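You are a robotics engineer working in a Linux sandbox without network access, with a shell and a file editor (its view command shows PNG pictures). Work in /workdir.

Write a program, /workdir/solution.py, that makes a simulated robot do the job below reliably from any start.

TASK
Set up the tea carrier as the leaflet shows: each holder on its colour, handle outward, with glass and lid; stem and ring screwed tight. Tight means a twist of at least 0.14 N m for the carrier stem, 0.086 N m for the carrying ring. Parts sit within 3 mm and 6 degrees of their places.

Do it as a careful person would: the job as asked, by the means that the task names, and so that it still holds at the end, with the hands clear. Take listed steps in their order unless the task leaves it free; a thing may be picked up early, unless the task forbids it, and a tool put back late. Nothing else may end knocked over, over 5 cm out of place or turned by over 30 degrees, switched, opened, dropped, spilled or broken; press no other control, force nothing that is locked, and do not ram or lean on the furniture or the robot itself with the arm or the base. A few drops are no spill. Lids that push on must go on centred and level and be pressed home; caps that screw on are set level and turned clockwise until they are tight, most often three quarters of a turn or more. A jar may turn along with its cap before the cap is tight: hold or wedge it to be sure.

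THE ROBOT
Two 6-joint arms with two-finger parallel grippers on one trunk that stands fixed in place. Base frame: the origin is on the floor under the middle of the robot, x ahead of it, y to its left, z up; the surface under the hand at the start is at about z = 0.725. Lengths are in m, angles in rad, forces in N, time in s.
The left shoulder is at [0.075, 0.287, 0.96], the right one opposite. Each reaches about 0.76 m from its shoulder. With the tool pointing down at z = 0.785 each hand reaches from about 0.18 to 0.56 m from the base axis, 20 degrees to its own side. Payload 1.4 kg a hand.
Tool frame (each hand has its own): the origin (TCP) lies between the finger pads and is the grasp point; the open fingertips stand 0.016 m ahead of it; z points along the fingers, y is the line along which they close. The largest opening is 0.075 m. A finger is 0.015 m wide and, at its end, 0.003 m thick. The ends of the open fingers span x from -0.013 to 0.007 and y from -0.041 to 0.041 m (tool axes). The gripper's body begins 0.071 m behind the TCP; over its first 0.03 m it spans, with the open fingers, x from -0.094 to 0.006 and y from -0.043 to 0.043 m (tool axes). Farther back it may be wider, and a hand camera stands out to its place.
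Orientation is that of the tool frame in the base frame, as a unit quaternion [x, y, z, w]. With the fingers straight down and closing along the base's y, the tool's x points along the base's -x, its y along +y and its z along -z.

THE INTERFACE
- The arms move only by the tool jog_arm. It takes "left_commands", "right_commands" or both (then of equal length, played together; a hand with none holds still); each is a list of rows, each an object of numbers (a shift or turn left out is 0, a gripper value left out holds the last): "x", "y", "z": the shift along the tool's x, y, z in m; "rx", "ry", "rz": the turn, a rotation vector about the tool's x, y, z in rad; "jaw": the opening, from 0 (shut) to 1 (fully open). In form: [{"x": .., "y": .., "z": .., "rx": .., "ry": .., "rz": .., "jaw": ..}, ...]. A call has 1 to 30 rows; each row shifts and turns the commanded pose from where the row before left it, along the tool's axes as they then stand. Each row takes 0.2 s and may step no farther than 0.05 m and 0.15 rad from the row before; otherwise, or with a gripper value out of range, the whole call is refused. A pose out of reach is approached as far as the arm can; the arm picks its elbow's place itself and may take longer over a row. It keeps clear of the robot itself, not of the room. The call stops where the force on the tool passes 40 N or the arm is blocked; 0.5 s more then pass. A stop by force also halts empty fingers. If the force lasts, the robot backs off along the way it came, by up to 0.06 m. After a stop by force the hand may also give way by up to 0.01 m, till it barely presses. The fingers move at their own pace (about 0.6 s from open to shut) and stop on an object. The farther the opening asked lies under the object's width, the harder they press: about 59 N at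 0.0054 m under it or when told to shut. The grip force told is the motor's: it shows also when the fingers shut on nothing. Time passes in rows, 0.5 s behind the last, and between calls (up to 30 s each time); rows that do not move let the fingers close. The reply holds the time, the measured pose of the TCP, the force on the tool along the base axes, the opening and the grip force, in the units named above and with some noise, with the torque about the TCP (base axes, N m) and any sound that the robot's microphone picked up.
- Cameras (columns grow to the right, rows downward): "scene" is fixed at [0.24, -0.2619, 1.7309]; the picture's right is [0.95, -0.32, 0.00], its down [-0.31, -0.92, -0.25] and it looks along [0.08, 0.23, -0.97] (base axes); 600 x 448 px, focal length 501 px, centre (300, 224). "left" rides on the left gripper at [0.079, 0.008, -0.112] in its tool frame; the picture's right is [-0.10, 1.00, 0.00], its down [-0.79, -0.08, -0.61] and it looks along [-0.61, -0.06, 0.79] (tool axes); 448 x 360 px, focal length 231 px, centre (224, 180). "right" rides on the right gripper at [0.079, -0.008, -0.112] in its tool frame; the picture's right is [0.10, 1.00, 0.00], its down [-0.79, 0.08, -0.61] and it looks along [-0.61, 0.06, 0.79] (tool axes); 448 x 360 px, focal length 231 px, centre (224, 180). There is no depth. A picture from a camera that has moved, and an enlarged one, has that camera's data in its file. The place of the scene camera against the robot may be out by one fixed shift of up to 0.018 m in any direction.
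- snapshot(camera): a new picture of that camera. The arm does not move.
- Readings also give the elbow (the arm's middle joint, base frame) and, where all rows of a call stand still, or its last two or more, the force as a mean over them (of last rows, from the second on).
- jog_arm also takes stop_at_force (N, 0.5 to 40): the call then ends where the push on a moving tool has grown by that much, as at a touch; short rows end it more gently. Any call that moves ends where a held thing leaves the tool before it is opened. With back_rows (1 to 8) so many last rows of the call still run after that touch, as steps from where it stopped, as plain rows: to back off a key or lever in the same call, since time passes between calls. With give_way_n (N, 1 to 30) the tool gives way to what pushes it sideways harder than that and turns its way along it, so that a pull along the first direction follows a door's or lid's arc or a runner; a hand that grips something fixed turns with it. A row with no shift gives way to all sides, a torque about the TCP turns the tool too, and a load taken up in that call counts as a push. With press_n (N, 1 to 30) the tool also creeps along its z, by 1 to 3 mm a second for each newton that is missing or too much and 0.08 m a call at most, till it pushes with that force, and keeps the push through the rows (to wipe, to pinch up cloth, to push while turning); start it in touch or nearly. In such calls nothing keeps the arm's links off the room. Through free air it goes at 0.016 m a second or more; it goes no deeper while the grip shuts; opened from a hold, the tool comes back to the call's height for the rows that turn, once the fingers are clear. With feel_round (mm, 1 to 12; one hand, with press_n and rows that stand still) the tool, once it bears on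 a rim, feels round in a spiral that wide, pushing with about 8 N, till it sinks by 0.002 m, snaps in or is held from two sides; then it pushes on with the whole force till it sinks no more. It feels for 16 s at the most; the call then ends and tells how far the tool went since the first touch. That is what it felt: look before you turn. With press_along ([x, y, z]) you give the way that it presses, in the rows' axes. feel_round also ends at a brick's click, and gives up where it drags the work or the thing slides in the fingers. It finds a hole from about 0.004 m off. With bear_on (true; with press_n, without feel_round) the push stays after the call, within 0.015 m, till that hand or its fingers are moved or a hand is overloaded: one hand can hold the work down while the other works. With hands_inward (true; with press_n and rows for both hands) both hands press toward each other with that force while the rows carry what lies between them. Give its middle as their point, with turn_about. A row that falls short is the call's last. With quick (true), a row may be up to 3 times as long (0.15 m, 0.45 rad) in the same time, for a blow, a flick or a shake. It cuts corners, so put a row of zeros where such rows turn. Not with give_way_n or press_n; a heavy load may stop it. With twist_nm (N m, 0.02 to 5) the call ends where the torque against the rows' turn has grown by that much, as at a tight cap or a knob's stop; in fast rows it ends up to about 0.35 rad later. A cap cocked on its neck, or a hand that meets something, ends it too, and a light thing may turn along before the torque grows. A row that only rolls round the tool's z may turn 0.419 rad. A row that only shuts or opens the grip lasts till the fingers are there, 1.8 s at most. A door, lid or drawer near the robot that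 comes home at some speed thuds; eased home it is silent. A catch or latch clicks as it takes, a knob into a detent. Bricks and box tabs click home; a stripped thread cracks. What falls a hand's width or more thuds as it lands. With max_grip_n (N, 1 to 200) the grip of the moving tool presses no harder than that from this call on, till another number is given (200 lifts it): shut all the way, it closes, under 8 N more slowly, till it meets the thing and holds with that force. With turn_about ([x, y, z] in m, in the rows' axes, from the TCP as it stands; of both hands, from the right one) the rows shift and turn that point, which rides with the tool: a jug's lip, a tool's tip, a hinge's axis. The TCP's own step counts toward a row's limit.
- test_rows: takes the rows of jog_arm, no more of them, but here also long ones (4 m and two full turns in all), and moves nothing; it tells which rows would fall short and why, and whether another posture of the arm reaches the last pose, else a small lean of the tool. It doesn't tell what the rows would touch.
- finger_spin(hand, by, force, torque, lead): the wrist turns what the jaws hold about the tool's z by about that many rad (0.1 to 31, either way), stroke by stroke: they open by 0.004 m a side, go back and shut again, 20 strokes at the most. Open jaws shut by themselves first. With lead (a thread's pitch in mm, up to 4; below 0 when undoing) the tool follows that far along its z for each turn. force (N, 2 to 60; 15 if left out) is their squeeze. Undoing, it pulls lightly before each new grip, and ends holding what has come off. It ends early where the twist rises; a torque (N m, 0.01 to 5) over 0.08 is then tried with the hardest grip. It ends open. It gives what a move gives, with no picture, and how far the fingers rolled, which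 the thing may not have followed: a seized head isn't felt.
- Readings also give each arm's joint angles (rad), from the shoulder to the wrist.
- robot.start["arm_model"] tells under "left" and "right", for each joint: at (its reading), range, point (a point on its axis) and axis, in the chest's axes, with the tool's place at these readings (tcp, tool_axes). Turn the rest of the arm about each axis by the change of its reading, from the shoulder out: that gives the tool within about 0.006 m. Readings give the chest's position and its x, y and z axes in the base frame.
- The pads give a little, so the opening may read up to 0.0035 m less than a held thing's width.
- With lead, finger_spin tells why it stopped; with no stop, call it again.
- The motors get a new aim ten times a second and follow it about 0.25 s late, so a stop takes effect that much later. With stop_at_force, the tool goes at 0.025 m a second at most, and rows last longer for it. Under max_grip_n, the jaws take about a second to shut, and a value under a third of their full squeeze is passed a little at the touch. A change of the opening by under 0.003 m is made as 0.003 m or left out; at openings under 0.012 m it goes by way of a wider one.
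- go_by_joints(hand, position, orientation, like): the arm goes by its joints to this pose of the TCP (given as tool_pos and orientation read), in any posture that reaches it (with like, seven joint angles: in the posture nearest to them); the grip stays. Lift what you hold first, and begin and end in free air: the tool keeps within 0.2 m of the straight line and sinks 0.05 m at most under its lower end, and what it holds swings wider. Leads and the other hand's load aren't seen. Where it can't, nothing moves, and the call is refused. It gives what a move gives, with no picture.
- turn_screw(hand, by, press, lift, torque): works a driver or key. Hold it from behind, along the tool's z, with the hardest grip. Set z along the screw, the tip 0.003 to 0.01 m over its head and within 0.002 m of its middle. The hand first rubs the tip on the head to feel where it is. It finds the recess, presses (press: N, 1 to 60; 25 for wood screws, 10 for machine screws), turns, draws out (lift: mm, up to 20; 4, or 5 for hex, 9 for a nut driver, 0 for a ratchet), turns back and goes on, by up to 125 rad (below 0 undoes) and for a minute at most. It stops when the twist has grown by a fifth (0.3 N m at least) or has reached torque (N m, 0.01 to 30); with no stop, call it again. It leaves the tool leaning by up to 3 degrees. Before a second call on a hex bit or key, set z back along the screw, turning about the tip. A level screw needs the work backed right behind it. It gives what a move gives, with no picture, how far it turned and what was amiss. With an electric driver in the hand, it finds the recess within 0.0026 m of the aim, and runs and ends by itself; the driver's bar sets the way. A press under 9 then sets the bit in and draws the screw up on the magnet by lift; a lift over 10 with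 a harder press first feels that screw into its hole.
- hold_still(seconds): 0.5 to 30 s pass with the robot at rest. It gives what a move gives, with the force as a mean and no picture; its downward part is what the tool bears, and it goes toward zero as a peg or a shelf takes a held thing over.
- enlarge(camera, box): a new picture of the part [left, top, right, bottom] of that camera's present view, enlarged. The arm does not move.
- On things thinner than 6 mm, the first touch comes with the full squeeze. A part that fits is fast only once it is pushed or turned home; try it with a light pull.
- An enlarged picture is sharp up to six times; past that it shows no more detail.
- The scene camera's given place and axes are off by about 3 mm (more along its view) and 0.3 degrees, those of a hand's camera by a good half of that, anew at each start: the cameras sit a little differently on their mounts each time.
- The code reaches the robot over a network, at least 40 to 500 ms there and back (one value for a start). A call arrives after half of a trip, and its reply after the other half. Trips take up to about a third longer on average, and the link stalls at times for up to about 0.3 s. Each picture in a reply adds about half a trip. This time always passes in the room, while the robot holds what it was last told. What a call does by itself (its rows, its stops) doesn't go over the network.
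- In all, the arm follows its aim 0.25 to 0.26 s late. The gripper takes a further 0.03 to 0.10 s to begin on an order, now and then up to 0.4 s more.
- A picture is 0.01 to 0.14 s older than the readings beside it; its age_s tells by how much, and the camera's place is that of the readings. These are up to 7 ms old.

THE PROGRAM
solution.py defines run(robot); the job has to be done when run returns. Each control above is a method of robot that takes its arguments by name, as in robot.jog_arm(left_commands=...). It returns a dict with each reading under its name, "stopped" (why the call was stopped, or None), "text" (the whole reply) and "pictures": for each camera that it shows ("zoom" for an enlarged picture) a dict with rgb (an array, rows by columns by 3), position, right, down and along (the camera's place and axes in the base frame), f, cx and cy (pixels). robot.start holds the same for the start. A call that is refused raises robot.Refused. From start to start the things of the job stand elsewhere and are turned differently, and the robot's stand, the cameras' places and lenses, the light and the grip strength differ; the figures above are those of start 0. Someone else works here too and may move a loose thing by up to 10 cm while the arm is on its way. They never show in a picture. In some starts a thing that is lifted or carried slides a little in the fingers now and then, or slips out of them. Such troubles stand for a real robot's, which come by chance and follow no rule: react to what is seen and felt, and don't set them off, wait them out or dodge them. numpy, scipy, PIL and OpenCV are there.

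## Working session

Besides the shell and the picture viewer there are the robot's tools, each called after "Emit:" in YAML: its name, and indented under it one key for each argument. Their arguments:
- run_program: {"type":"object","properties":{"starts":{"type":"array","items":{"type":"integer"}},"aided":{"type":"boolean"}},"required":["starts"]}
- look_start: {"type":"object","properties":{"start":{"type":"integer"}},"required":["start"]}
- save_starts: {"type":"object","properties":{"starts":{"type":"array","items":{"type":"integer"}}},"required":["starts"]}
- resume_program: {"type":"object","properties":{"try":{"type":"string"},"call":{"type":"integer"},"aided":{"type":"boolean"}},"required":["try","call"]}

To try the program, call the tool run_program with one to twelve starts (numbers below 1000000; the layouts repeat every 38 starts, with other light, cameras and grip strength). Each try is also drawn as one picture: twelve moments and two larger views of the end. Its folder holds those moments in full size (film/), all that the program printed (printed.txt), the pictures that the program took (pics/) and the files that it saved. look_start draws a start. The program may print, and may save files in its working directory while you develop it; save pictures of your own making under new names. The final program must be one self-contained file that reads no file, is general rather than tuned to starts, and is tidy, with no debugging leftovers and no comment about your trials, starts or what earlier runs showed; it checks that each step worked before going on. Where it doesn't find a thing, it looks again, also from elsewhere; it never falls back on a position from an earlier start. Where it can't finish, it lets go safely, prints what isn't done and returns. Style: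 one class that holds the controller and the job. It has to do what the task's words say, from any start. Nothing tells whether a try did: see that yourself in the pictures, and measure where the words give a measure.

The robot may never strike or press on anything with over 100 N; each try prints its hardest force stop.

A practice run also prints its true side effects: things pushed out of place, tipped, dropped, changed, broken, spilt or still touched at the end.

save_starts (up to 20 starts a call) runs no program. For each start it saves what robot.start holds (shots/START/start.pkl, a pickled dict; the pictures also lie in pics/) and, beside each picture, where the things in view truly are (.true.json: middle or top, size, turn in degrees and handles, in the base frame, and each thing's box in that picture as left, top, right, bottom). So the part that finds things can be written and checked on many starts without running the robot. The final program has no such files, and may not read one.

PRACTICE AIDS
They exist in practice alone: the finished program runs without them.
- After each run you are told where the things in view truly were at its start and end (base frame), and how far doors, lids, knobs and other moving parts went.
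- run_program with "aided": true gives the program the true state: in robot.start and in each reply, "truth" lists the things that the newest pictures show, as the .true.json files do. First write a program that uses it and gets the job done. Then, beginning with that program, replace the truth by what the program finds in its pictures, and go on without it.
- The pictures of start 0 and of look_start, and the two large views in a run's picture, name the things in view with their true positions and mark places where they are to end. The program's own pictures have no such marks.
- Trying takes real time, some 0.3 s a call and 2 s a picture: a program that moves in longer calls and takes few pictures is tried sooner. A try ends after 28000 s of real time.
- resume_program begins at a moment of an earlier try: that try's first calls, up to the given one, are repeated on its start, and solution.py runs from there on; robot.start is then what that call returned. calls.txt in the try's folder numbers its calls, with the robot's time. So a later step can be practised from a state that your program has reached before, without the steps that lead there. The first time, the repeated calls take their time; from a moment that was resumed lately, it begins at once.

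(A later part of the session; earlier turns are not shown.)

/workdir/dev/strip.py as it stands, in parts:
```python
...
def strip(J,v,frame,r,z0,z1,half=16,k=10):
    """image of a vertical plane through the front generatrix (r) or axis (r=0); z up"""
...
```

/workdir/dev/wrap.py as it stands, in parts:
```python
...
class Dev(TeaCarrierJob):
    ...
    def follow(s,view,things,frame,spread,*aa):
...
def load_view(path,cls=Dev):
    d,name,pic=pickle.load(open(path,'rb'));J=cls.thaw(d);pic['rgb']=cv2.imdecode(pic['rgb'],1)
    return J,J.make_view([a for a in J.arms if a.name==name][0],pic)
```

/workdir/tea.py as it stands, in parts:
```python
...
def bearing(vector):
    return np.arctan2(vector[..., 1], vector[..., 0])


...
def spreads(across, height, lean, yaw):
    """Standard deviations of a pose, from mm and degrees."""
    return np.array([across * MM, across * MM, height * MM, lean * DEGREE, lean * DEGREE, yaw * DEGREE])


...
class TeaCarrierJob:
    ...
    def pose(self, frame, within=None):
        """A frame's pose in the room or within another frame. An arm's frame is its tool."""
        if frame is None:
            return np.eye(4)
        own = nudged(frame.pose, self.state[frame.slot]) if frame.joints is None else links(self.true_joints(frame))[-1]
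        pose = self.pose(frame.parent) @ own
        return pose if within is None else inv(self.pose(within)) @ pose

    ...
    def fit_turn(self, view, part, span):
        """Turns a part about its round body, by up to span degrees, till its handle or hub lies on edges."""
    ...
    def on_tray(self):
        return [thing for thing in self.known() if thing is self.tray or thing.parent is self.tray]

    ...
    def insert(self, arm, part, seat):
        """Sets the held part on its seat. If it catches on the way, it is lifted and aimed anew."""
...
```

```bash
cd /workdir && cat dev/wrap.py; sed -n 165,470p runs/034_start140/log.txt | grep -v "  miss\|  low\|  at \|opening" | cut -c1-170 | head -170
```

```text
"""Development wrapper: logs, overlays, checkpoints."""
import sys,pickle,time,os,traceback
sys.path[:0]=['/workdir']
import tea
from tea import *
np.set_printoptions(precision=2,suppress=True,linewidth=200)
class Counter:
    def __init__(s,robot,n=0): s.robot=robot;s.n=n;s.start=robot.start;s.Refused=robot.Refused
    def __getattr__(s,name):
        f=getattr(s.robot,name)
        def call(**k):
            r=f(**k);s.n+=1;return r
        return call
def overlay(J,view,things,k=2):
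    im=cv2.resize(view.rgb,None,fx=k,fy=k,interpolation=cv2.INTER_CUBIC)
    for th in things:
        tr=J.trace(view,th)
        if len(tr.points):
            for u in (project(view,moved(J.pose(th),tr.points))+.5)*k-.5:
                cv2.circle(im,tuple((u*16).round().astype(int)),12,(0,255,255) if th.support else (255,0,255),-1,cv2.LINE_AA,4)
    return im
def brief(T): return '%s %s'%(np.round((T[:3,3])*1000,1),np.round(np.degrees(Rotation.from_matrix(T[:3,:3]).as_rotvec()),1))
tea.brief=brief
class Small(pickle.Pickler):
    def reducer_override(s,o):
        if type(o) is Item and hasattr(o,'hover'): return Item,(),{'axis':o.axis}
        return NotImplemented
def dump(o,f):
    with open(f,'wb') as h: Small(h).dump(o)
class Dev(TeaCarrierJob):
    depth=0;n=0;keep=True
    def say(s,*a):
        with open('log.txt','a') as f: print('%d t%.0f'%(s.robot.n,s.reply['t']),*a,file=f)
    def make_view(s,arm,picture):
        v=super().make_view(arm,picture);v.rgb=np.asarray(picture['rgb']);v.picture={k:x for k,x in picture.items()};v.call=s.robot.n
        if s.keep:
            os.makedirs('views',exist_ok=True);pic=dict(v.picture);pic['rgb']=cv2.imencode('.png',v.rgb)[1]
            d=s.frozen();d['covariance']=d['covariance'].astype(np.float32)
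            dump((d,arm.name,pic),'views/%04d.pkl'%v.call)
        return v
    def frozen(s):
        d={k:v for k,v in s.__dict__.items() if k not in('robot','views','match')};d['reply']={k:v for k,v in s.reply.items() if k not in('pictures','truth','arm_model')};return d
    def match(s,view,things,*a,**k):
        if s.depth: return super().match(view,things,*a,**k)
        pre=[s.pose(t,view.arm.camera) for t in things];s.depth=1
        try: seen=super().match(view,things,*a,**k)
        finally: s.depth=0
        s.say('match',view.call,' '.join('%s:%.2f %s'%(t.kind,t.support,np.round(view.pose[:3,:3]@(s.pose(t,view.arm.camera)-p)[:3,3]*1000,1)) for t,p in zip(things,pre)))
        if s.keep:
            os.makedirs('over',exist_ok=True);im=overlay(s,view,things);cv2.imwrite('over/%04d.jpg'%view.call,im[...,::-1],[1,85])
        return seen
    def follow(s,view,things,frame,spread,*aa):
        pre=[s.pose(t,view.arm.camera) for t in things];s.depth=1;log=[];m=s.match
        def spy(*a,**k):
            s.depth+=1;r=m(*a,**k);s.depth-=1
            if s.depth==1: log.append(round(sum(t.support*len(t.points) for t in r)))
            return r
        s.match=spy;t0=time.process_time()
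        try: seen=super().follow(view,things,frame,spread,*aa)
        finally: s.depth=0;del s.match
        s.say('follow',view.call,log,'%.1fs'%(time.process_time()-t0),' '.join('%s:%.2f %s'%(t.kind,t.support,np.round(view.pose[:3,:3]@(s.pose(t,view.arm.camera)-p)[:3,3]*1000,1)) for t,p in zip(things,pre) if t.support or len(things)==1))
        if s.keep:
            view.drawn=getattr(view,'drawn',[])+list(things)
            os.makedirs('over',exist_ok=True);im=overlay(s,view,view.drawn);cv2.imwrite('over/%04d.jpg'%view.call,im[...,::-1],[1,85])
        return seen
    def checkpoint(s,name):
        d=s.frozen();d['calls']=s.robot.n;dump(d,'cp_%s.pkl'%name);s.say('CHECKPOINT',name)
    @classmethod
    def thaw(cls,d,robot=None):
        if isinstance(d,str):
            f=d;d=pickle.load(open(d,'rb'))
            if isinstance(d,tuple): d=d[0];d['calls']=int(f[-8:-4])
        J=cls.__new__(cls);J.__dict__.update(d);J.covariance=J.covariance.astype(float);J.random=np.random.default_rng(0)
        J.robot=Counter(robot,d['calls']) if robot else Item(n=0)
        if robot and 'left_tool_pos' in robot.start: J.note(robot.start)
        if not robot: J.keep=False;J.say=lambda *a:print(*a)
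        for a in J.arms: a.snags=getattr(a,'snags',[])
        for t in J.things:
            t.tries=getattr(t,"tries",0)
            if not hasattr(t,'paint'): t.paint=t.kind in LOOKS and (LOOKS[t.kind].coat[2] or t.colour);t.grip=LYING_RING if t.kind=='ring' else GRIPS.get(t.kind)
            elif t.grip is not None: t.grip=LYING_RING if t.grip.axis!=2 else GRIPS[t.kind]
        return J
def load_view(path,cls=Dev):
    d,name,pic=pickle.load(open(path,'rb'));J=cls.thaw(d);pic['rgb']=cv2.imdecode(pic['rgb'],1)
    return J,J.make_view([a for a in J.arms if a.name==name][0],pic)

222 t448   turned holder for the red place -1 0.42 0.37
224 t451 follow 224 [1816, 1818] 0.3s tray:0.79 [0.8 0.6 0.3] holder:0.69 [0.8 0.5 0.2] holder:0.72 [0.8 0.6 0.2] holder:0.71 [0.8 0.7 0.4] holder:0.69 [0.8 0.7 0.5] hold
224 t451 JUDGED holder for the red place True 0.75 [ 0.   0.8 -0.4] [ 0.2 -0.4 -1. ] 0.29
224 t451 JUDGED holder for the yellow place True 0.72 [ 0.5 -0.2 -0.2] [-0.  -0.1  0.2] 0.18
224 t451 JUDGED holder for the green place True 0.71 [-0.3  0.6 -0.2] [-0.2  0.1 -0.2] 0.23
224 t451 JUDGED holder for the blue place True 0.69 [-0.2  0.1 -0.5] [-0.   0.1  0.7] 0.19
224 t451 JUDGED holder for the white place True 0.76 [-0.6  0.3 -0.2] [ 0.1 -0.1  0.9] 0.23
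224 t451 CHECKPOINT glass
224 t451 PLAN glass for the red place right 0.0009597834957414519 seat 0.0
227 t462 follow 227 [333, 335, 313, 195, 186] 0.2s glass:0.43 [-2.1 -0.7  0.1]
231 t467 follow 231 [243, 359, 366, 354, 359] 0.2s glass:0.47 [-0.3  1.9  0. ]
235 t474 follow 235 [182, 223, 215, 222, 265, 133, 180, 147, 175, 154, 205, 175, 109, 220, 274, 233, 171, 178, 179, 95, 186, 205, 195, 158, 239, 192] 1.1s glass:0.44 [-0.
237 t480 follow 237 [299, 305, 237, 143, 167, 170, 171, 171, 306, 244, 210, 199, 253, 266, 221, 227, 296, 232, 242, 198, 187, 277, 221, 112, 141, 189] 1.2s glass:0.49 [-0
237 t480 follow 237 [1289, 1303] 0.3s tray:0.69 [-0.3  0.3  0.2] holder:0.55 [-0.4  0.1  0.3] holder:0.71 [-0.2  0.2  0.4] holder:0.73 [-0.2  0.5  0.3] holder:0.52 [-0.4 
240 t486 follow 240 [324, 322, 235, 253, 143, 239, 252, 156, 111, 213, 171, 217, 263, 195, 196, 145, 141, 175, 259, 168, 253, 184, 277, 146, 251, 0] 1.2s glass:0.51 [ 0.1
240 t486 follow 240 [1248, 1249] 0.3s tray:0.71 [-0.2  0.5 -0. ] holder:0.53 [-0.2  0.5  0. ] holder:0.68 [-0.1  0.5 -0.1] holder:0.79 [-0.1  0.6 -0.1] holder:0.66 [-0.2 
242 t492   sink 0.023 [-0.86  0.31 23.45  0.06  0.18  0.08] [0.3, -1.1, -0.6]
243 t494   sink -0.004 [ 0.2   1.28 -0.07  0.3  -0.09 -0.04] [0.3, 0.7, 3.2]
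247 t498 follow 247 [1311, 1298] 0.4s tray:0.63 [-0.6  0.1 -0.1] holder:0.43 [-0.6  0.3  0. ] holder:0.66 [-0.6  0.1 -0.1] holder:0.67 [-0.5  0.1 -0. ] glass:0.60 [-1.2 -
247 t498 JUDGED glass for the red place True 0.6 [ 0.4 -0.3 -0.2] [   0.2    0.5 -149.8] 0.18
247 t498 PLAN glass for the yellow place right 0.045866904991746095 seat 0.0
250 t508 follow 250 [422, 425, 0, 352, 409] 0.2s glass:0.54 [ 0.5 -0.4  0.2]
254 t513 follow 254 [248, 419, 381, 411, 422] 0.2s glass:0.54 [-0.1  1.   0. ]
258 t520 follow 258 [291, 285, 143, 112, 170, 129, 197, 202, 0, 162, 223, 235, 172, 176, 176, 0, 152, 313, 176, 145, 0, 303, 151, 174, 214, 123] 1.2s glass:0.53 [ 0.3 -1.
260 t526 follow 260 [302, 308, 212, 221, 154, 137, 179, 167, 230, 196, 144, 163, 247, 160, 166, 370, 167, 157, 127, 144, 0, 250, 246, 131, 132, 139] 1.0s glass:0.57 [-0. 
260 t526 follow 260 [1302, 1313] 0.3s tray:0.62 [-0.3  0.8  0.2] holder:0.53 [-0.3  0.6  0.3] holder:0.57 [-0.2  0.7  0.1] holder:0.50 [-0.2  0.8  0.1] holder:0.33 [-0.3 
263 t532 follow 263 [319, 320, 163, 187, 210, 214, 121, 195, 123, 172, 195, 163, 311, 202, 194, 170, 211, 183, 146, 246, 129, 250, 170, 236, 183, 211] 1.1s glass:0.58 [-0
263 t532 follow 263 [1224, 1232] 0.3s tray:0.62 [-0.3  0.6 -0. ] holder:0.53 [-0.3  0.5  0.2] holder:0.54 [-0.3  0.6 -0. ] holder:0.50 [-0.3  0.6 -0.1] holder:0.54 [-0.3 
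267 t543   sink 0.023 [ 0.55  0.54 23.38  0.15 -0.2  -0.01] [1.1, 0.4, 0.5]
268 t545   sink -0.004 [-0.83  0.53 -0.47  0.02  0.24 -0.02] [1.2, 1.3, 2.6]
272 t549 follow 272 [1392, 1393] 0.3s tray:0.63 [-0.2 -0.  -0.1] holder:0.43 [-0.2 -0.  -0. ] holder:0.55 [-0.2 -0.  -0. ] holder:0.61 [-0.2  0.  -0.1] glass:0.59 [-0.2 -
272 t549 JUDGED glass for the yellow place True 0.63 [ 1.1 -0.8 -0.3] [ -0.1   0.2 169.9] 0.46
272 t549 PLAN glass for the white place right 0.1950338712839545 seat 15.000000000000018
275 t558 follow 275 [392, 394, 398, 426, 413] 0.2s glass:0.50 [ 0.3 -1.6 -0.1]
279 t563 follow 279 [359, 453, 451, 444, 423] 0.2s glass:0.58 [-0.1  0.9 -0.1]
283 t569 follow 283 [353, 359, 131, 331, 218, 130, 242, 184, 155, 204, 228, 104, 0, 198, 121, 179, 156, 256, 399, 0, 187, 148, 151, 152, 193, 132] 1.1s glass:0.62 [-0.  -
283 t569 ROUTE 3 0.020071800773210212 0.012
285 t576 follow 285 [315, 318, 0, 324, 199, 215, 194, 144, 213, 223, 145, 203, 148, 314, 182, 331, 141, 163, 175, 142, 198, 73, 180, 169, 275, 165] 1.1s glass:0.65 [-0.  
285 t576 follow 285 [924, 950] 0.2s tray:0.74 [0.5 1.1 0.3] holder:0.76 [0.6 1.1 0.2] holder:0.71 [0.5 1.1 0.5] holder:0.71 [0.5 1.  0.4] glass:0.51 [0.5 1.1 0.2]
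287 t580 follow 287 [349, 350, 359, 209, 164, 255, 145, 253, 224, 171, 186, 256, 217, 208, 251, 112, 219, 220, 234, 363, 180, 168, 354, 220, 147, 167] 1.1s glass:0.64 [ 0
287 t580 follow 287 [909, 946] 0.2s tray:0.66 [ 0.5 -0.1  0. ] holder:0.72 [ 0.5 -0.1  0.1] holder:0.67 [ 0.5 -0.1  0. ] glass:0.50 [ 0.5 -0.  -0.1]
293 t595   sink 0.023 [ 1.55 -1.71 21.38 -0.21 -0.23 -0.42] [0.5, 0.6, 0.4]
294 t598   sink -0.004 [ 1.09  0.88 -0.71  0.04 -0.27 -0.29] [-0.4, 0.5, 1.9]
298 t602 follow 298 [1184, 1202] 0.3s tray:0.67 [0.4 1.1 0.2] holder:0.72 [0.4 1.2 0.4] holder:0.63 [0.3 1.  0.3] glass:0.42 [0.4 1.  0.1] glass:0.62 [ 0.2 -0.1 -0.3]
298 t602 JUDGED glass for the white place True 0.62 [-0.6 -0.8 -0.6] [ -0.   -0.  -90.3] 0.38
298 t602 PLAN glass for the green place right 0.203955426876619 seat 15.000000000000018
301 t610 follow 301 [457, 451, 408, 377, 434] 0.2s glass:0.59 [ 0.2 -0.6  0. ]
305 t615 follow 305 [420, 443, 439, 424, 443] 0.2s glass:0.54 [-0.2  0.3 -0. ]
309 t622 follow 309 [282, 285, 171, 0, 144, 132, 150, 0, 0, 145, 0, 0, 258, 159, 137, 130, 304, 186, 321, 147, 274, 318, 143, 156, 161, 0] 1.0s glass:0.51 [0.4 0.  0.1]
311 t627 follow 311 [308, 310, 144, 101, 187, 218, 137, 320, 0, 290, 188, 153, 164, 177, 143, 0, 201, 326, 159, 0, 0, 302, 149, 237, 320, 133] 1.0s glass:0.64 [ 0.1 -0.  
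311 t627 follow 311 [882, 907] 0.2s tray:0.73 [1.2 0.5 0.1] holder:0.63 [1.2 0.5 0.2] holder:0.68 [1.2 0.5 0.3] holder:0.70 [1.2 0.5 0.1] glass:0.50 [1.1 0.5 0. ]
314 t634 follow 314 [321, 323, 245, 125, 211, 235, 192, 142, 100, 138, 148, 140, 318, 157, 243, 133, 219, 329, 335, 130, 201, 210, 145, 158, 140, 282] 1.2s glass:0.62 [ 0
314 t634 follow 314 [897, 908] 0.2s tray:0.68 [ 0.3  0.  -0.1] holder:0.56 [ 0.3  0.  -0.1] holder:0.69 [ 0.3  0.  -0.1] glass:0.58 [ 0.2  0.  -0.1]
318 t644   sink 0.023 [ 1.26  0.27 22.52  0.08 -0.26 -0.02] [2.2, 1.0, -1.5]
319 t646   sink -0.004 [ 0.21 -0.36 -0.37  0.    0.05 -0.01] [1.9, 1.4, 0.3]
323 t651 follow 323 [1071, 1070] 0.2s tray:0.58 [ 0.7 -0.1  0.1] holder:0.39 [ 0.7 -0.3  0.2] holder:0.68 [ 0.7 -0.2  0.2] glass:0.42 [ 0.7 -0.1  0. ] glass:0.64 [-0.4 -0
323 t651 JUDGED glass for the green place True 0.64 [-0.4 -0.8 -0.5] [-0.1  0.1 60. ] 0.36
323 t651 PLAN glass for the blue place right 0.7484745097931603 seat 25.000000000000004
326 t656 follow 326 [453, 451, 424, 450, 411] 0.2s glass:0.58 [-2.7  0.3 -0.4]
330 t661 follow 330 [349, 428, 339, 395, 448] 0.2s glass:0.58 [ 0.2  0.9 -0.1]
334 t667 follow 334 [302, 299, 255, 128, 137, 0, 139, 0, 0, 181, 0, 0, 178, 190, 181, 119, 287, 100, 286, 0, 0, 202, 137, 302, 255, 115] 1.1s glass:0.56 [0.4 0.9 0.1]
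336 t675 follow 336 [273, 274, 125, 182, 131, 267, 144, 0, 191, 0, 284, 163, 113, 163, 121, 80, 128, 283, 122, 139, 211, 184, 130, 136, 240, 194] 0.9s glass:0.59 [-0.1  0
336 t675 follow 336 [905, 905] 0.2s tray:0.76 [0.5 0.3 0.3] holder:0.33 [0.4 0.2 0.5] holder:0.63 [0.6 0.3 0.4] holder:0.70 [0.6 0.3 0.4] glass:0.61 [0.4 0.2 0.6] glass:0
339 t681 follow 339 [303, 304, 145, 134, 154, 304, 156, 156, 321, 120, 224, 140, 125, 213, 189, 132, 154, 151, 189, 188, 227, 319, 163, 150, 134, 175] 1.0s glass:0.62 [-0
339 t681 follow 339 [885, 883] 0.3s tray:0.72 [0.2 0.4 0. ] holder:0.36 [0.2 0.3 0. ] holder:0.59 [0.2 0.4 0.1] holder:0.69 [0.2 0.4 0. ] glass:0.61 [0.2 0.4 0. ] glass:0
346 t699   sink 0.023 [-0.34 -0.05 20.02  0.17 -0.13 -0.08] [-0.4, 0.7, -0.3]
347 t701   sink -0.004 [ 1.    1.18 -0.52  0.06 -0.14 -0.13] [0.5, -0.3, 0.1]
351 t706 follow 351 [1092, 1096] 0.3s tray:0.68 [ 0.4 -0.1  0. ] holder:0.32 [ 0.4 -0.1  0.1] holder:0.52 [ 0.4 -0.1  0.1] holder:0.64 [ 0.4 -0.   0. ] glass:0.55 [ 0.4 -
351 t706 JUDGED glass for the blue place True 0.59 [-0.   0.6 -0.8] [ -0.2   0.  -40.1] 0.34
354 t713 follow 354 [2941, 2932] 0.4s tray:0.72 [ 0.2 -1.4 -0.1] holder:0.60 [ 0.2 -1.2 -0.1] holder:0.60 [ 0.1 -1.3  0.1] holder:0.41 [ 0.1 -1.5  0. ] holder:0.63 [ 0.3 
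356 t717 follow 356 [2443, 2445] 0.5s tray:0.69 [ 0.4 -0.   0.1] holder:0.56 [0.4 0.1 0.1] holder:0.60 [ 0.3  0.  -0. ] holder:0.47 [ 0.4 -0.1  0. ] holder:0.48 [ 0.5 -0.
358 t722 follow 358 [2534, 2532] 0.5s tray:0.68 [0.7 0.1 0.3] holder:0.60 [0.7 0.2 0.1] holder:0.60 [0.7 0.1 0.3] holder:0.45 [0.7 0.1 0.4] holder:0.47 [0.7 0.1 0.4] hold
358 t722 JUDGED glass for the red place True 0.64 [ 0.4 -0.4 -0.2] [   0.1    0.3 -149.8] 0.2
358 t722 JUDGED glass for the yellow place True 0.63 [ 1.2 -0.9 -0.2] [  0.    0.3 169.9] 0.51
358 t722 JUDGED glass for the green place True 0.64 [-0.4 -1.1 -0.4] [ 0.1  0.  60. ] 0.39
358 t722 JUDGED glass for the blue place True 0.72 [-0.3  0.8 -0.4] [ -0.1  -0.  -40.1] 0.32
358 t722 JUDGED glass for the white place True 0.63 [-0.9 -1.  -0.3] [ -0.3  -0.2 -90.3] 0.45
358 t722 CHECKPOINT lid
358 t722 PLAN lid for the blue place left 1.9312548922598545 seat 29.999999999999993
363 t742 follow 363 [158, 158, 157, 157, 159] 0.1s lid:0.71 [ 0.2 -0.3  0.1]
364 t742 MISHAP the ring is not where it was
367 t748 follow 367 [679, 679, 676, 677, 677, 679, 678, 677, 679, 678, 678, 680, 674, 679] 0.8s tray:0.67 [1.7 0.  0.5]
370 t761 follow 370 [1946, 1948] 0.4s tray:0.71 [ 0.2 -0.9  0. ] holder:0.58 [ 0.2 -0.8 -0. ] holder:0.58 [ 0.1 -0.8  0.1] holder:0.43 [ 0.1 -0.9  0.1] holder:0.49 [ 0.2 
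372 t765 follow 372 [1897, 1900] 0.5s tray:0.71 [0.5 0.2 0.4] holder:0.53 [0.5 0.3 0.3] holder:0.57 [0.4 0.2 0.3] holder:0.47 [0.4 0.2 0.4] holder:0.49 [0.5 0.2 0.5] hold
374 t768 follow 374 [2428, 2426] 0.5s tray:0.71 [-0.2 -0.3 -0.1] holder:0.63 [-0.3 -0.3 -0.1] holder:0.62 [-0.3 -0.3 -0.1] holder:0.52 [-0.3 -0.3 -0.1] holder:0.52 [-0.2 
382 t780 ring (178, 144) 0.5456985 0.6587533492959737
382 t780 SOUGHT ring True 0.66 [599.  -15.6 738.5] [84.6 68.5 54.9]
382 t780 PLAN lid for the yellow place right 2.085886849677496 seat 29.999999999999993
385 t789 follow 385 [159, 154, 157, 156, 133] 0.1s lid:0.72 [-2.5  0.4 -0.4]
389 t794 follow 389 [138, 142, 0, 142, 133] 0.1s lid:0.64 [-0.4  1.2 -0.4]
393 t800 follow 393 [116, 118, 0, 79, 0, 104, 69, 0, 108, 112, 121, 0, 130, 120, 85, 115, 106, 0, 0, 0, 0, 91, 0, 0, 0, 0] 0.8s lid:0.70 [2.  0.4 0.2]
395 t807 follow 395 [113, 114, 104, 72, 134, 100, 67, 75, 85, 98, 110, 115, 111, 0, 64, 118, 116, 61, 0, 119, 127, 85, 120, 92, 127, 106] 0.7s lid:0.71 [ 0.  0. -0.]
395 t807 follow 395 [1766, 1790] 0.4s tray:0.59 [ 0.1  0.3 -0.3] holder:0.53 [ 0.1  0.3 -0.3] holder:0.58 [ 0.1  0.3 -0.3] holder:0.42 [ 0.2  0.3 -0.5] holder:0.52 [ 0.2 
397 t811 follow 397 [114, 114, 0, 72, 86, 125, 111, 65, 121, 0, 56, 117, 0, 111, 109, 0, 132, 103, 119, 75, 89, 0, 111, 0, 0, 71] 0.8s lid:0.71 [-0. -0.  0.]
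397 t811 follow 397 [1589, 1592] 0.4s tray:0.62 [ 0.4 -0.2  0. ] holder:0.54 [ 0.4 -0.1  0. ] holder:0.56 [ 0.4 -0.1  0.1] holder:0.43 [ 0.4 -0.2  0.1] holder:0.50 [ 0.5 
401 t821   sink -0.0015 [ 0.3   0.41 -0.15  0.02  0.14 -0.19] [0.1, -0.2, 0.6]
405 t825 follow 405 [954, 1001] 0.4s tray:0.60 [-0.5  0.9  0.1] holder:0.35 [-0.3  0.9  0.1] holder:0.42 [-0.3  1.   0. ] holder:0.56 [-0.6  1.   0.2] glass:0.58 [-0.2  0
405 t825 JUDGED lid for the yellow place True 0.71 [-0.1  0.4 -0.1] [ -0.1   0.  129.8] 0.15
405 t825 PLAN lid for the blue place left 2.296271667916977 seat 35.02449648051729
410 t843 follow 410 [147, 153, 0, 156, 152] 0.1s lid:0.67 [-0.7  0.4 -0.2]
414 t848 follow 414 [93, 148, 149, 147, 147] 0.1s lid:0.69 [-1.2 -1.9 -0. ]
418 t854 follow 418 [117, 117, 115, 121, 0, 117, 114, 0, 0, 120, 0, 0, 125, 0, 120, 0, 0, 0, 99, 88, 100, 40, 114, 107, 0, 0] 0.7s lid:0.64 [1.5 0.3 0.5]
420 t858 follow 420 [118, 118, 129, 103, 126, 115, 75, 108, 90, 105, 119, 127, 127, 99, 0, 131, 114, 114, 121, 116, 99, 108, 103, 0, 91, 101] 0.7s lid:0.65 [-0.  0.  0.]
420 t858 follow 420 [1088, 1105] 0.3s tray:0.62 [1.  0.9 0.3] holder:0.42 [0.9 0.9 0.4] holder:0.40 [1.  0.9 0.4] glass:0.55 [0.9 0.9 0.4] glass:0.53 [1.  0.9 0.5] glass:
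423 t864 follow 423 [115, 114, 91, 112, 70, 94, 100, 100, 119, 0, 113, 115, 0, 0, 117, 0, 117, 114, 100, 114, 117, 116, 47, 117, 0, 116] 0.7s lid:0.63 [-0.  0.  0.]
423 t864 follow 423 [842, 834] 0.3s tray:0.40 [-0.2 -0.1  0.2] holder:0.46 [-0.3 -0.2  0.2] holder:0.33 [-0.2 -0.1  0.2] glass:0.56 [-0.2 -0.1  0.2] glass:0.48 [-0.2 -0.1
432 t886   sink -0.0015 [ 0.62 -0.2   0.07 -0.03 -0.22  0.05] [0.3, 0.7, 0.5]
436 t891 follow 436 [526, 561] 0.3s tray:0.66 [0.5 0.  0.2] holder:0.36 [0.5 0.  0.3] holder:0.30 [0.6 0.  0.3] glass:0.52 [0.5 0.  0.3] glass:0.38 [ 0.5 -0.   0.3] lid:0
436 t891 JUDGED lid for the blue place True 0.67 [-0.2 -0.6  0.2] [  0.1   0.1 -79.9] 0.21
436 t891 PLAN lid for the red place right 2.3170257743275395 seat 35.00000000000002
441 t910 follow 441 [143, 138, 139, 139, 138] 0.1s lid:0.66 [-2.6  1.3 -0.6]
446 t918 follow 446 [138, 143, 140, 0, 0] 0.1s lid:0.63 [-0.1  0.4 -0.3]
450 t923 follow 450 [105, 120, 0, 0, 0, 130, 0, 0, 96, 121, 60, 123, 128, 107, 0, 0, 0, 134, 114, 110, 130, 120, 104, 89, 74, 0] 0.8s lid:0.57 [ 0.8  0.3 -0.9]
452 t930 follow 452 [123, 123, 93, 131, 127, 121, 118, 129, 141, 79, 0, 122, 92, 117, 88, 111, 139, 63, 97, 118, 127, 136, 128, 126, 90, 122] 0.7s lid:0.68 [-0. -0.  0.]
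452 t930 follow 452 [1528, 1531] 0.4s tray:0.56 [-0.7  0.3 -0.4] holder:0.45 [-0.7  0.2 -0.3] holder:0.53 [-0.6  0.2 -0.4] holder:0.51 [-0.7  0.3 -0.5] holder:0.50 [-0.7 
454 t934 follow 454 [123, 122, 124, 0, 123, 0, 74, 135, 136, 0, 115, 114, 133, 0, 126, 87, 114, 133, 48, 112, 110, 113, 0, 136, 0, 139] 0.7s lid:0.68 [-0. -0.  0.]
454 t934 follow 454 [1413, 1412] 0.4s tray:0.61 [-0.1  0.2 -0.1] holder:0.41 [-0.1  0.2 -0.1] holder:0.66 [-0.1  0.2 -0.1] holder:0.28 [-0.1  0.2 -0.1] holder:0.50 [-0.1 
458 t944   sink -0.0015 [ 1.08  0.96  0.    0.23 -0.25 -0.18] [-0.3, -0.7, -0.3]
462 t948 follow 462 [891, 852] 0.6s tray:0.58 [-1.5  0.2 -1. ] holder:0.55 [-1.6  0.3 -1.2] holder:0.58 [-1.6  0.1 -1. ] glass:0.45 [-1.5  0.1 -0.8] glass:0.63 [-1.6  0.3
462 t948 JUDGED lid for the red place True 0.68 [-1.2 -0.7 -0. ] [   0.     0.1 -160.2] 0.47
462 t948 PLAN lid for the green place left 2.4143085533899593 seat 35.00000000000002
467 t965 follow 467 [152, 152, 126, 0, 151] 0.1s lid:0.70 [-1.2 -0.9 -0. ]
471 t970 follow 471 [147, 148, 148, 148, 148] 0.1s lid:0.68 [-0.4  0.  -0.3]
475 t976 follow 475 [110, 110, 0, 0, 112, 0, 117, 108, 106, 0, 0, 0, 0, 105, 93, 116, 86, 0, 112, 105, 98, 81, 0, 0, 107, 0] 0.9s lid:0.62 [ 0.3 -0.2  0. ]
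477 t982 follow 477 [113, 113, 106, 90, 0, 109, 72, 108, 74, 116, 94, 113, 107, 99, 92, 114, 111, 101, 89, 0, 92, 123, 0, 0, 99, 123] 0.6s lid:0.64 [ 0.  0. -0.]
477 t982 follow 477 [628, 664] 0.5s tray:0.65 [0.8 1.  0.1] holder:0.43 [0.8 1.1 0.1] glass:0.25 [0.9 0.9 0. ] glass:0.53 [0.9 1.1 0.1] glass:0.48 [0.7 1.  0.3] lid:0.62 
480 t988 follow 480 [118, 118, 121, 80, 124, 108, 63, 131, 98, 126, 0, 103, 106, 128, 101, 106, 114, 112, 101, 108, 106, 96, 113, 121, 0, 75] 0.8s lid:0.67 [ 0. -0. -0.]
480 t988 follow 480 [146, 499] 0.6s tray:0.64 [-0.7 -1.5  0.1] holder:0.35 [-0.8 -1.7  0.1] glass:0.38 [-0.9 -1.5  0.1] glass:0.51 [-0.8 -1.7  0.1] glass:0.57 [-0.6 -1.7 
484 t998   sink -0.0015 [ 1.35 -1.16  0.36  0.08 -0.38  0.1 ] [-0.3, 0.0, 0.9]
488 t1002 follow 488 [141, 234] 0.2s holder:0.28 [0.5 0.7 0.1] glass:0.21 [0.5 0.7 0.1] lid:0.66 [-0.   0.   0.3]
488 t1002 JUDGED lid for the green place False 0.66 [ 1.7 -1.   0.2] [-0.   0.1 40.1] 0.68
488 t1002 PLAN lid for the green place right 2.584931715433634 seat 19.852467536712687
493 t1019 follow 493 [160, 168, 169, 0, 168] 0.1s lid:0.70 [0.1 0.6 0.3]
498 t1026 follow 498 [137, 144, 107, 0, 149] 0.1s lid:0.65 [-0.1  0.3 -0.1]
502 t1032 follow 502 [107, 110, 77, 58, 69, 118, 113, 0, 88, 106, 70, 110, 0, 0, 77, 72, 0, 50, 88, 109, 116, 0, 114, 0, 0, 0] 0.7s lid:0.69 [-0.3 -0.1 -0.2]
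504 t1035 follow 504 [108, 108, 0, 0, 47, 76, 112, 106, 111, 92, 99, 0, 98, 61, 103, 102, 90, 0, 93, 112, 109, 99, 67, 103, 103, 74] 0.7s lid:0.70 [ 0.   0.  -0.1]
504 t1035 follow 504 [1126, 1122] 0.3s tray:0.74 [0.5 0.5 0.4] holder:0.48 [0.5 0.5 0.4] holder:0.49 [0.4 0.5 0.5] glass:0.50 [0.5 0.5 0.4] glass:0.65 [0.4 0.5 0.5] lid:0
507 t1041 follow 507 [113, 114, 123, 0, 114, 105, 73, 113, 73, 84, 122, 98, 122, 0, 120, 75, 99, 0, 109, 114, 118, 105, 117, 0, 0, 114] 0.7s lid:0.74 [ 0.  0. -0.]
507 t1041 follow 507 [892, 933] 0.3s tray:0.76 [ 0.6 -0.7 -0.2] holder:0.42 [ 0.5 -0.8 -0.1] holder:0.49 [ 0.6 -0.7 -0.2] glass:0.49 [ 0.5 -0.7 -0.1] glass:0.61 [ 0.6 -0.
512 t1053   sink -0.0015 [ 0.88  0.31 -0.01  0.08 -0.32  0.  ] [-0.5, 0.0, 1.8]
516 t1058 follow 516 [540, 550] 0.3s tray:0.51 [-0.2  1.   0.3] holder:0.43 [-0.1  1.1  0.2] holder:0.33 [-0.2  1.1  0.4] glass:0.31 [-0.1  1.   0.2] glass:0.53 [-0.2  1.
516 t1058 JUDGED lid for the green place True 0.73 [ 1.4  0.3 -0.1] [-0.2  0.  40. ] 0.47
516 t1058 PLAN lid for the white place right 27.343491803762536 drag 50.0
519 t1081 follow 519 [117, 159, 0, 159, 159] 0.1s lid:0.69 [ 0.4  2.3 -0.2]
524 t1091   sink -0.016 [17.85  0.81 27.31  0.72 -6.09 -0.4 ] [-1.2, -0.8, 3.9]
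526 t1095   dragged [10.45  0.83 -5.02 -1.44 -3.22  0.52] [1.9, -0.3, 4.2]
536 t1113 lid for the white place (127, 153) 0.62416023 0.8153607800227253
536 t1113 SOUGHT lid for the white place True 0.82 [ 715.2 -311.8  725. ] [0. 0. 0.]
536 t1113 PLAN lid for the white place right 5.3824790711786905 seat 54.99999999999999
539 t1120 follow 539 [143, 144, 140, 0, 143] 0.1s lid:0.62 [-0.6 -2.1 -0.4]
545 t1130 follow 545 [95, 114, 117, 0, 113] 0.1s lid:0.53 [0.6 2.  0. ]
550 t1137 follow 550 [0, 66, 71, 0, 0, 0, 0, 62, 0, 32, 0, 0, 0, 66, 0, 0, 0, 0, 0, 40, 0, 0, 0, 0, 0, 0] 0.7s lid:0.53 [-0.8  0.8  7. ]
550 t1137 ROUTE 17 0.012383235316917946 0.012
553 t1147 follow 553 [139, 140, 126, 0, 132, 63, 114, 124, 141, 123, 0, 0, 135, 124, 0, 0, 62, 153, 130, 78, 137, 137, 121, 152, 129, 127] 0.6s lid:0.64 [-0.3 -0.3  0.2]
553 t1147 follow 553 [594, 614] 0.2s holder:0.37 [ 0.2 -1.  -0.5] holder:0.73 [ 0.3 -0.8 -0.4] glass:0.54 [ 0.2 -1.  -0.5] glass:0.52 [ 0.2 -0.8 -0.4] lid:0.65 [ 0.1 -0.7
555 t1150 follow 555 [130, 132, 110, 0, 0, 0, 0, 133, 129, 0, 0, 0, 118, 0, 127, 113, 131, 0, 0, 140, 87, 0, 135, 0, 117, 0] 0.7s lid:0.60 [-0. -0.  0.]
555 t1150 follow 555 [146, 343] 0.3s holder:0.39 [-1.5  2.   0. ] glass:0.67 [-1.4  2.4 -0. ] glass:0.45 [-1.5  2.   0. ] lid:0.58 [-1.1  1.7  0.1] lid:0.69 [-1.3  2.4 -0
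558 t1158   sink -0.0015 [ 1.27  1.67 -0.32  0.23 -0.35 -0.08] [0.6, -0.3, 0.6]
562 t1162 follow 562 [294, 364] 0.4s holder:0.27 [-1.4 -1.7 -0.1] glass:0.34 [-1.4 -1.6 -0.1] glass:0.51 [-1.  -0.2 -0.1] lid:0.46 [-1.4 -1.7 -0.1] lid:0.60 [-0.8 -0.6 -0
562 t1162 JUDGED lid for the white place False 0.6 [ 0.8 -1.7 -0.4] [  0.1  -0.  -30. ] 0.62
562 t1162 PLAN lid for the white place left 2.393358087850074 seat 4.802420113297608
566 t1178 follow 566 [171, 170, 168, 168, 170] 0.1s lid:0.75 [ 1.6 -0.2  0.4]
570 t1183 follow 570 [149, 153, 139, 145, 0] 0.1s lid:0.72 [-0.2 -0.5  0.1]
574 t1189 follow 574 [117, 117, 129, 115, 112, 122, 39, 118, 16, 111, 120, 102, 113, 0, 116, 107, 118, 0, 103, 0, 120, 60, 0, 117, 125, 0] 0.7s lid:0.75 [ 0.1 -0.1 -0. ]
576 t1192 follow 576 [122, 122, 125, 129, 100, 103, 104, 0, 122, 106, 123, 127, 141, 130, 0, 124, 68, 0, 121, 118, 101, 59, 0, 52, 105, 123] 0.7s lid:0.79 [-0. -0.  0.]
576 t1192 follow 576 [1364, 1389] 0.4s tray:0.67 [ 1.9 -0.6 -0. ] holder:0.53 [ 2.  -1.6 -0.1] holder:0.39 [ 3.  -0.9 -0. ] holder:0.54 [2.6 0.3 0. ] holder:0.53 [ 1.3  0
579 t1198 follow 579 [122, 122, 127, 110, 138, 122, 72, 101, 129, 120, 118, 113, 121, 119, 59, 134, 121, 124, 121, 121, 0, 125, 122, 0, 128, 121] 0.7s lid:0.79 [-0.  0.  
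579 t1198 follow 579 [1248, 1248] 0.4s tray:0.70 [ 0.7  0.5 -0.1] holder:0.45 [ 0.8  0.5 -0.2] holder:0.48 [ 0.8  0.5 -0.2] holder:0.52 [ 0.8  0.6 -0.1] holder:0.55 [ 0.7
582 t1205   sink -0.0015 [-0.66  0.03 -0.35 -0.06 -0.01  0.1 ] [0.2, 0.0, 1.8]
586 t1210 follow 586 [882, 883] 0.3s tray:0.69 [0.8 0.2 0.4] holder:0.62 [0.8 0.2 0.3] holder:0.56 [0.8 0.2 0.4] holder:0.64 [0.8 0.2 0.3] glass:0.55 [0.8 0.2 0.5] glass:
```

```bash
cd /workdir && cat > dev/turns.py <<'E'
"holder turn in the saved views over time"
import sys,glob
sys.path.insert(0,'/workdir/dev')
from wrap import *
r,s=sys.argv[1].split('_');lo,hi=map(int,sys.argv[2].split('-'))
for f in sorted(glob.glob('/workdir/runs/%s_start%s/views/*.pkl'%(r,s))):
    n=int(f[-8:-4])
    if not lo<=n<=hi: continue
    J,v=load_view(f);J.say=lambda *a:None
    hs=[p for p in J.parts if p.kind=='holder' and p.parent is J.tray]
    if not J.follow(v,J.on_tray(),J.tray,spreads(5,0,0,3),0): continue
    out=[]
    for p in hs:
        sup=p.support;p.support=1;before=p.pose.copy()
        yaw=np.degrees(bearing((inv(p.seat)@J.pose(p,J.tray))[:3,0]))
        J.fit_turn(v,p,20);p.pose=before;sc=J.scores
        out.append('%s %5.1f %.2f'%(p.name.split()[3][0],yaw+sc.argmax()-20,sc.max()) if sc.max()>0.3 else ' '*12)
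    if any(o.strip() for o in out): print(n,' | '.join(out))
E
python dev/turns.py 034_140 215-1000
```

```text
215              | y   0.2 0.53 |              |              |             
220 r  -0.1 0.49 | y   0.3 0.55 | g  -0.2 0.54 |              | w   0.1 0.48
222 r  -1.2 0.42 | y  -0.9 0.39 | g  -0.2 0.54 | b   0.7 0.48 |             
224 r  -1.0 0.49 | y   0.2 0.44 | g  -0.2 0.47 |              | w   0.9 0.44
228              | y   0.2 0.34 |              |              |             
237 r   0.1 0.45 | y   0.2 0.48 |              |              |             
240 r   0.2 0.46 |              |              |              |             
247 r  -0.6 0.55 |              |              |              |             
251              | y   0.2 0.36 |              |              |             
260 r  -1.6 0.32 | y   0.1 0.44 |              |              |             
263              | y   0.1 0.44 |              |              |             
272              | y   0.1 0.47 |              |              |             
276 r   2.4 0.39 |              | g  -1.3 0.37 |              |             
285              |              |              | b  -0.3 0.37 | w   0.9 0.50
287              |              |              | b   0.6 0.39 | w  -0.1 0.59
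298              |              |              |              | w   0.9 0.59
302              |              | g  -2.3 0.35 |              |             
311              |              | g   0.7 0.54 | b   0.6 0.40 |             
314              |              | g  -0.3 0.57 | b   0.6 0.41 |             
323              |              | g  -0.3 0.54 | b   0.6 0.49 |             
327              |              | g  -2.3 0.44 |              |             
336              |              | g  -1.3 0.33 | b  -0.4 0.33 |             
339              |              |              | b   0.6 0.32 |             
351              |              |              | b   0.6 0.32 |             
354 r  -0.6 0.42 | y   0.1 0.43 | g  -1.3 0.38 |              | w   0.9 0.45
356 r  -1.6 0.46 | y   0.1 0.42 | g  -1.3 0.48 | b  -0.4 0.41 |             
358 r  -0.6 0.52 | y   1.1 0.53 |              | b   0.6 0.32 | w   0.9 0.47
367 r   0.4 0.38 | y   0.1 0.41 | g  -1.3 0.32 | b   0.6 0.39 | w  -0.1 0.46
370              | y   0.1 0.41 | g  -1.3 0.35 | b  -0.4 0.37 | w   0.9 0.37
372 r  -0.6 0.31 |              | g  -1.3 0.46 | b   0.6 0.39 |             
374 r   4.5 0.40 |              | g  -0.3 0.47 | b  -0.4 0.40 | w  -0.1 0.41
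376              |              | g  -1.3 0.34 | b  -4.5 0.34 |             
378              |              | g  -1.3 0.47 | b   0.5 0.39 |             
380              |              | g  -1.3 0.57 | b   0.5 0.43 |             
382              |              | g  -0.2 0.58 | b   0.5 0.51 |             
395              |              | g  -0.3 0.60 |              |             
397              |              | g  -0.3 0.66 |              |             
405              |              | g  -0.3 0.69 |              |             
420              |              |              | b   0.5 0.57 |             
423              |              |              | b   0.5 0.61 |             
436              |              |              | b   0.5 0.39 |             
452              |              |              |              | w   0.9 0.55
454              |              |              |              | w  -0.1 0.54
462              |              |              |              | w   0.9 0.64
468              |              | g   0.7 0.36 | b   0.5 0.47 |             
477              |              | g  -0.2 0.31 |              |             
480              |              | g  -1.2 0.30 |              |             
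493              |              | g  -0.2 0.59 |              |             
494              |              | g  -1.2 0.31 |              |             
498              |              | g  -0.2 0.63 |              |             
502              |              | g  -0.2 0.54 |              |             
504              |              | g  -0.2 0.57 |              |             
507              |              | g  -1.2 0.60 | b -19.5 0.31 |             
516              |              | g  -0.2 0.63 | b -19.5 0.30 |             
553              |              |              |              | w  -0.1 0.40
555              |              |              |              | w   1.9 0.45
566              |              |              | b   0.5 0.53 |             
567              | y   0.1 0.32 |              |              |             
570              |              |              | b   0.5 0.55 |             
574              |              |              | b   0.5 0.65 |             
576              |              |              | b   0.5 0.58 | w   0.8 0.65
579              |              |              | b   0.5 0.59 | w   0.8 0.59
586              |              |              | b  -0.5 0.53 |             
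590              | y  -1.0 0.41 |              | b  14.5 0.31 | w   1.8 0.30
592 r  -0.5 0.37 |              | g  -1.2 0.37 |              | w  11.8 0.30
594 r   4.5 0.41 |              | g  -1.2 0.39 |              | w   0.8 0.43
610 r  -1.5 0.45 |              |              |              |             
612 r  -1.5 0.43 |              |              | b  -5.6 0.31 |             
618 r  -1.4 0.50 |              |              |              |             
627              |              |              | b   0.4 0.50 |             
641              | y  -6.0 0.30 |              | b   0.4 0.49 |             
655              | y  -5.0 0.33 |              | b   0.4 0.50 |             
669              |              |              | b   0.4 0.50 |             
683              |              |              | b   0.4 0.48 |             
697              |              |              | b  -0.6 0.53 |             
711              |              |              | b  -0.6 0.51 |             
725              |              |              | b   0.4 0.51 |             
740              |              |              | b   0.4 0.44 |             
750 r  -1.4 0.51 |              |              |              |             
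752 r  -0.4 0.50 |              |              | b  -3.6 0.31 |             
756 r  -0.4 0.49 | y   0.0 0.47 | g  -0.2 0.44 |              | w   0.8 0.42
758 r  -0.4 0.46 | y   1.1 0.53 |              | b   1.4 0.35 | w   0.8 0.51
760 r  -1.4 0.44 | y   1.1 0.53 | g  -0.2 0.49 | b   0.4 0.30 |             
791              | y   0.1 0.35 |              |              | w   0.8 0.34
793 r  -0.4 0.36 |              | g  -0.2 0.43 |              |             
795              |              | g  -0.2 0.45 |              | w  -0.2 0.41
835              |              |              |              | w   0.8 0.38
837 r  -0.4 0.33 |              | g  -0.2 0.35 |              |             
839              |              | g  -0.2 0.45 |              | w  -0.2 0.43
845              |              | g   2.8 0.30 | b   3.4 0.44 |             
851 r   0.6 0.35 |              |              |              | w   0.8 0.45
854              |              | g  -0.2 0.44 |              | w  -0.2 0.41
858              |              | g -10.2 0.30 |              |             
860              |              | g  -0.2 0.54 | b   0.4 0.53 |             
866              |              |              | b  -3.6 0.35 |             
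884 r  -0.4 0.38 |              |              |              | w   0.8 0.47
887              |              | g  -1.2 0.37 |              | w   0.8 0.35
889              |              | g -10.2 0.31 | b   9.4 0.34 |             
891              |              | g  -1.2 0.31 |              | w   0.8 0.38
895              |              | g  -0.2 0.55 | b   4.4 0.49 |             
909 r  -1.4 0.33 |              |              |              | w   3.8 0.37
911 r   0.6 0.47 |              |              |              | w   0.8 0.47
914              |              | g  -1.2 0.31 |              | w  -0.2 0.34
918              |              | g  -1.3 0.34 |              | w   0.8 0.37
920              |              | g -11.3 0.30 |              |             
922              |              | g  -0.2 0.54 | b   4.4 0.40 |             
926              |              | g  -1.3 0.47 |              |             
938              |              | g  -0.3 0.39 |              |             
945              |              | g  -0.2 0.45 |              |             
950              |              |              | b   4.4 0.42 |             
953              |              | g   0.7 0.42 | b   4.4 0.47 |             
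955              |              |              | b  14.4 0.36 |             
957              |              |              | b   0.4 0.55 |             
959              |              |              | b   4.4 0.43 |             
980              |              |              |              | w   0.8 0.43
```

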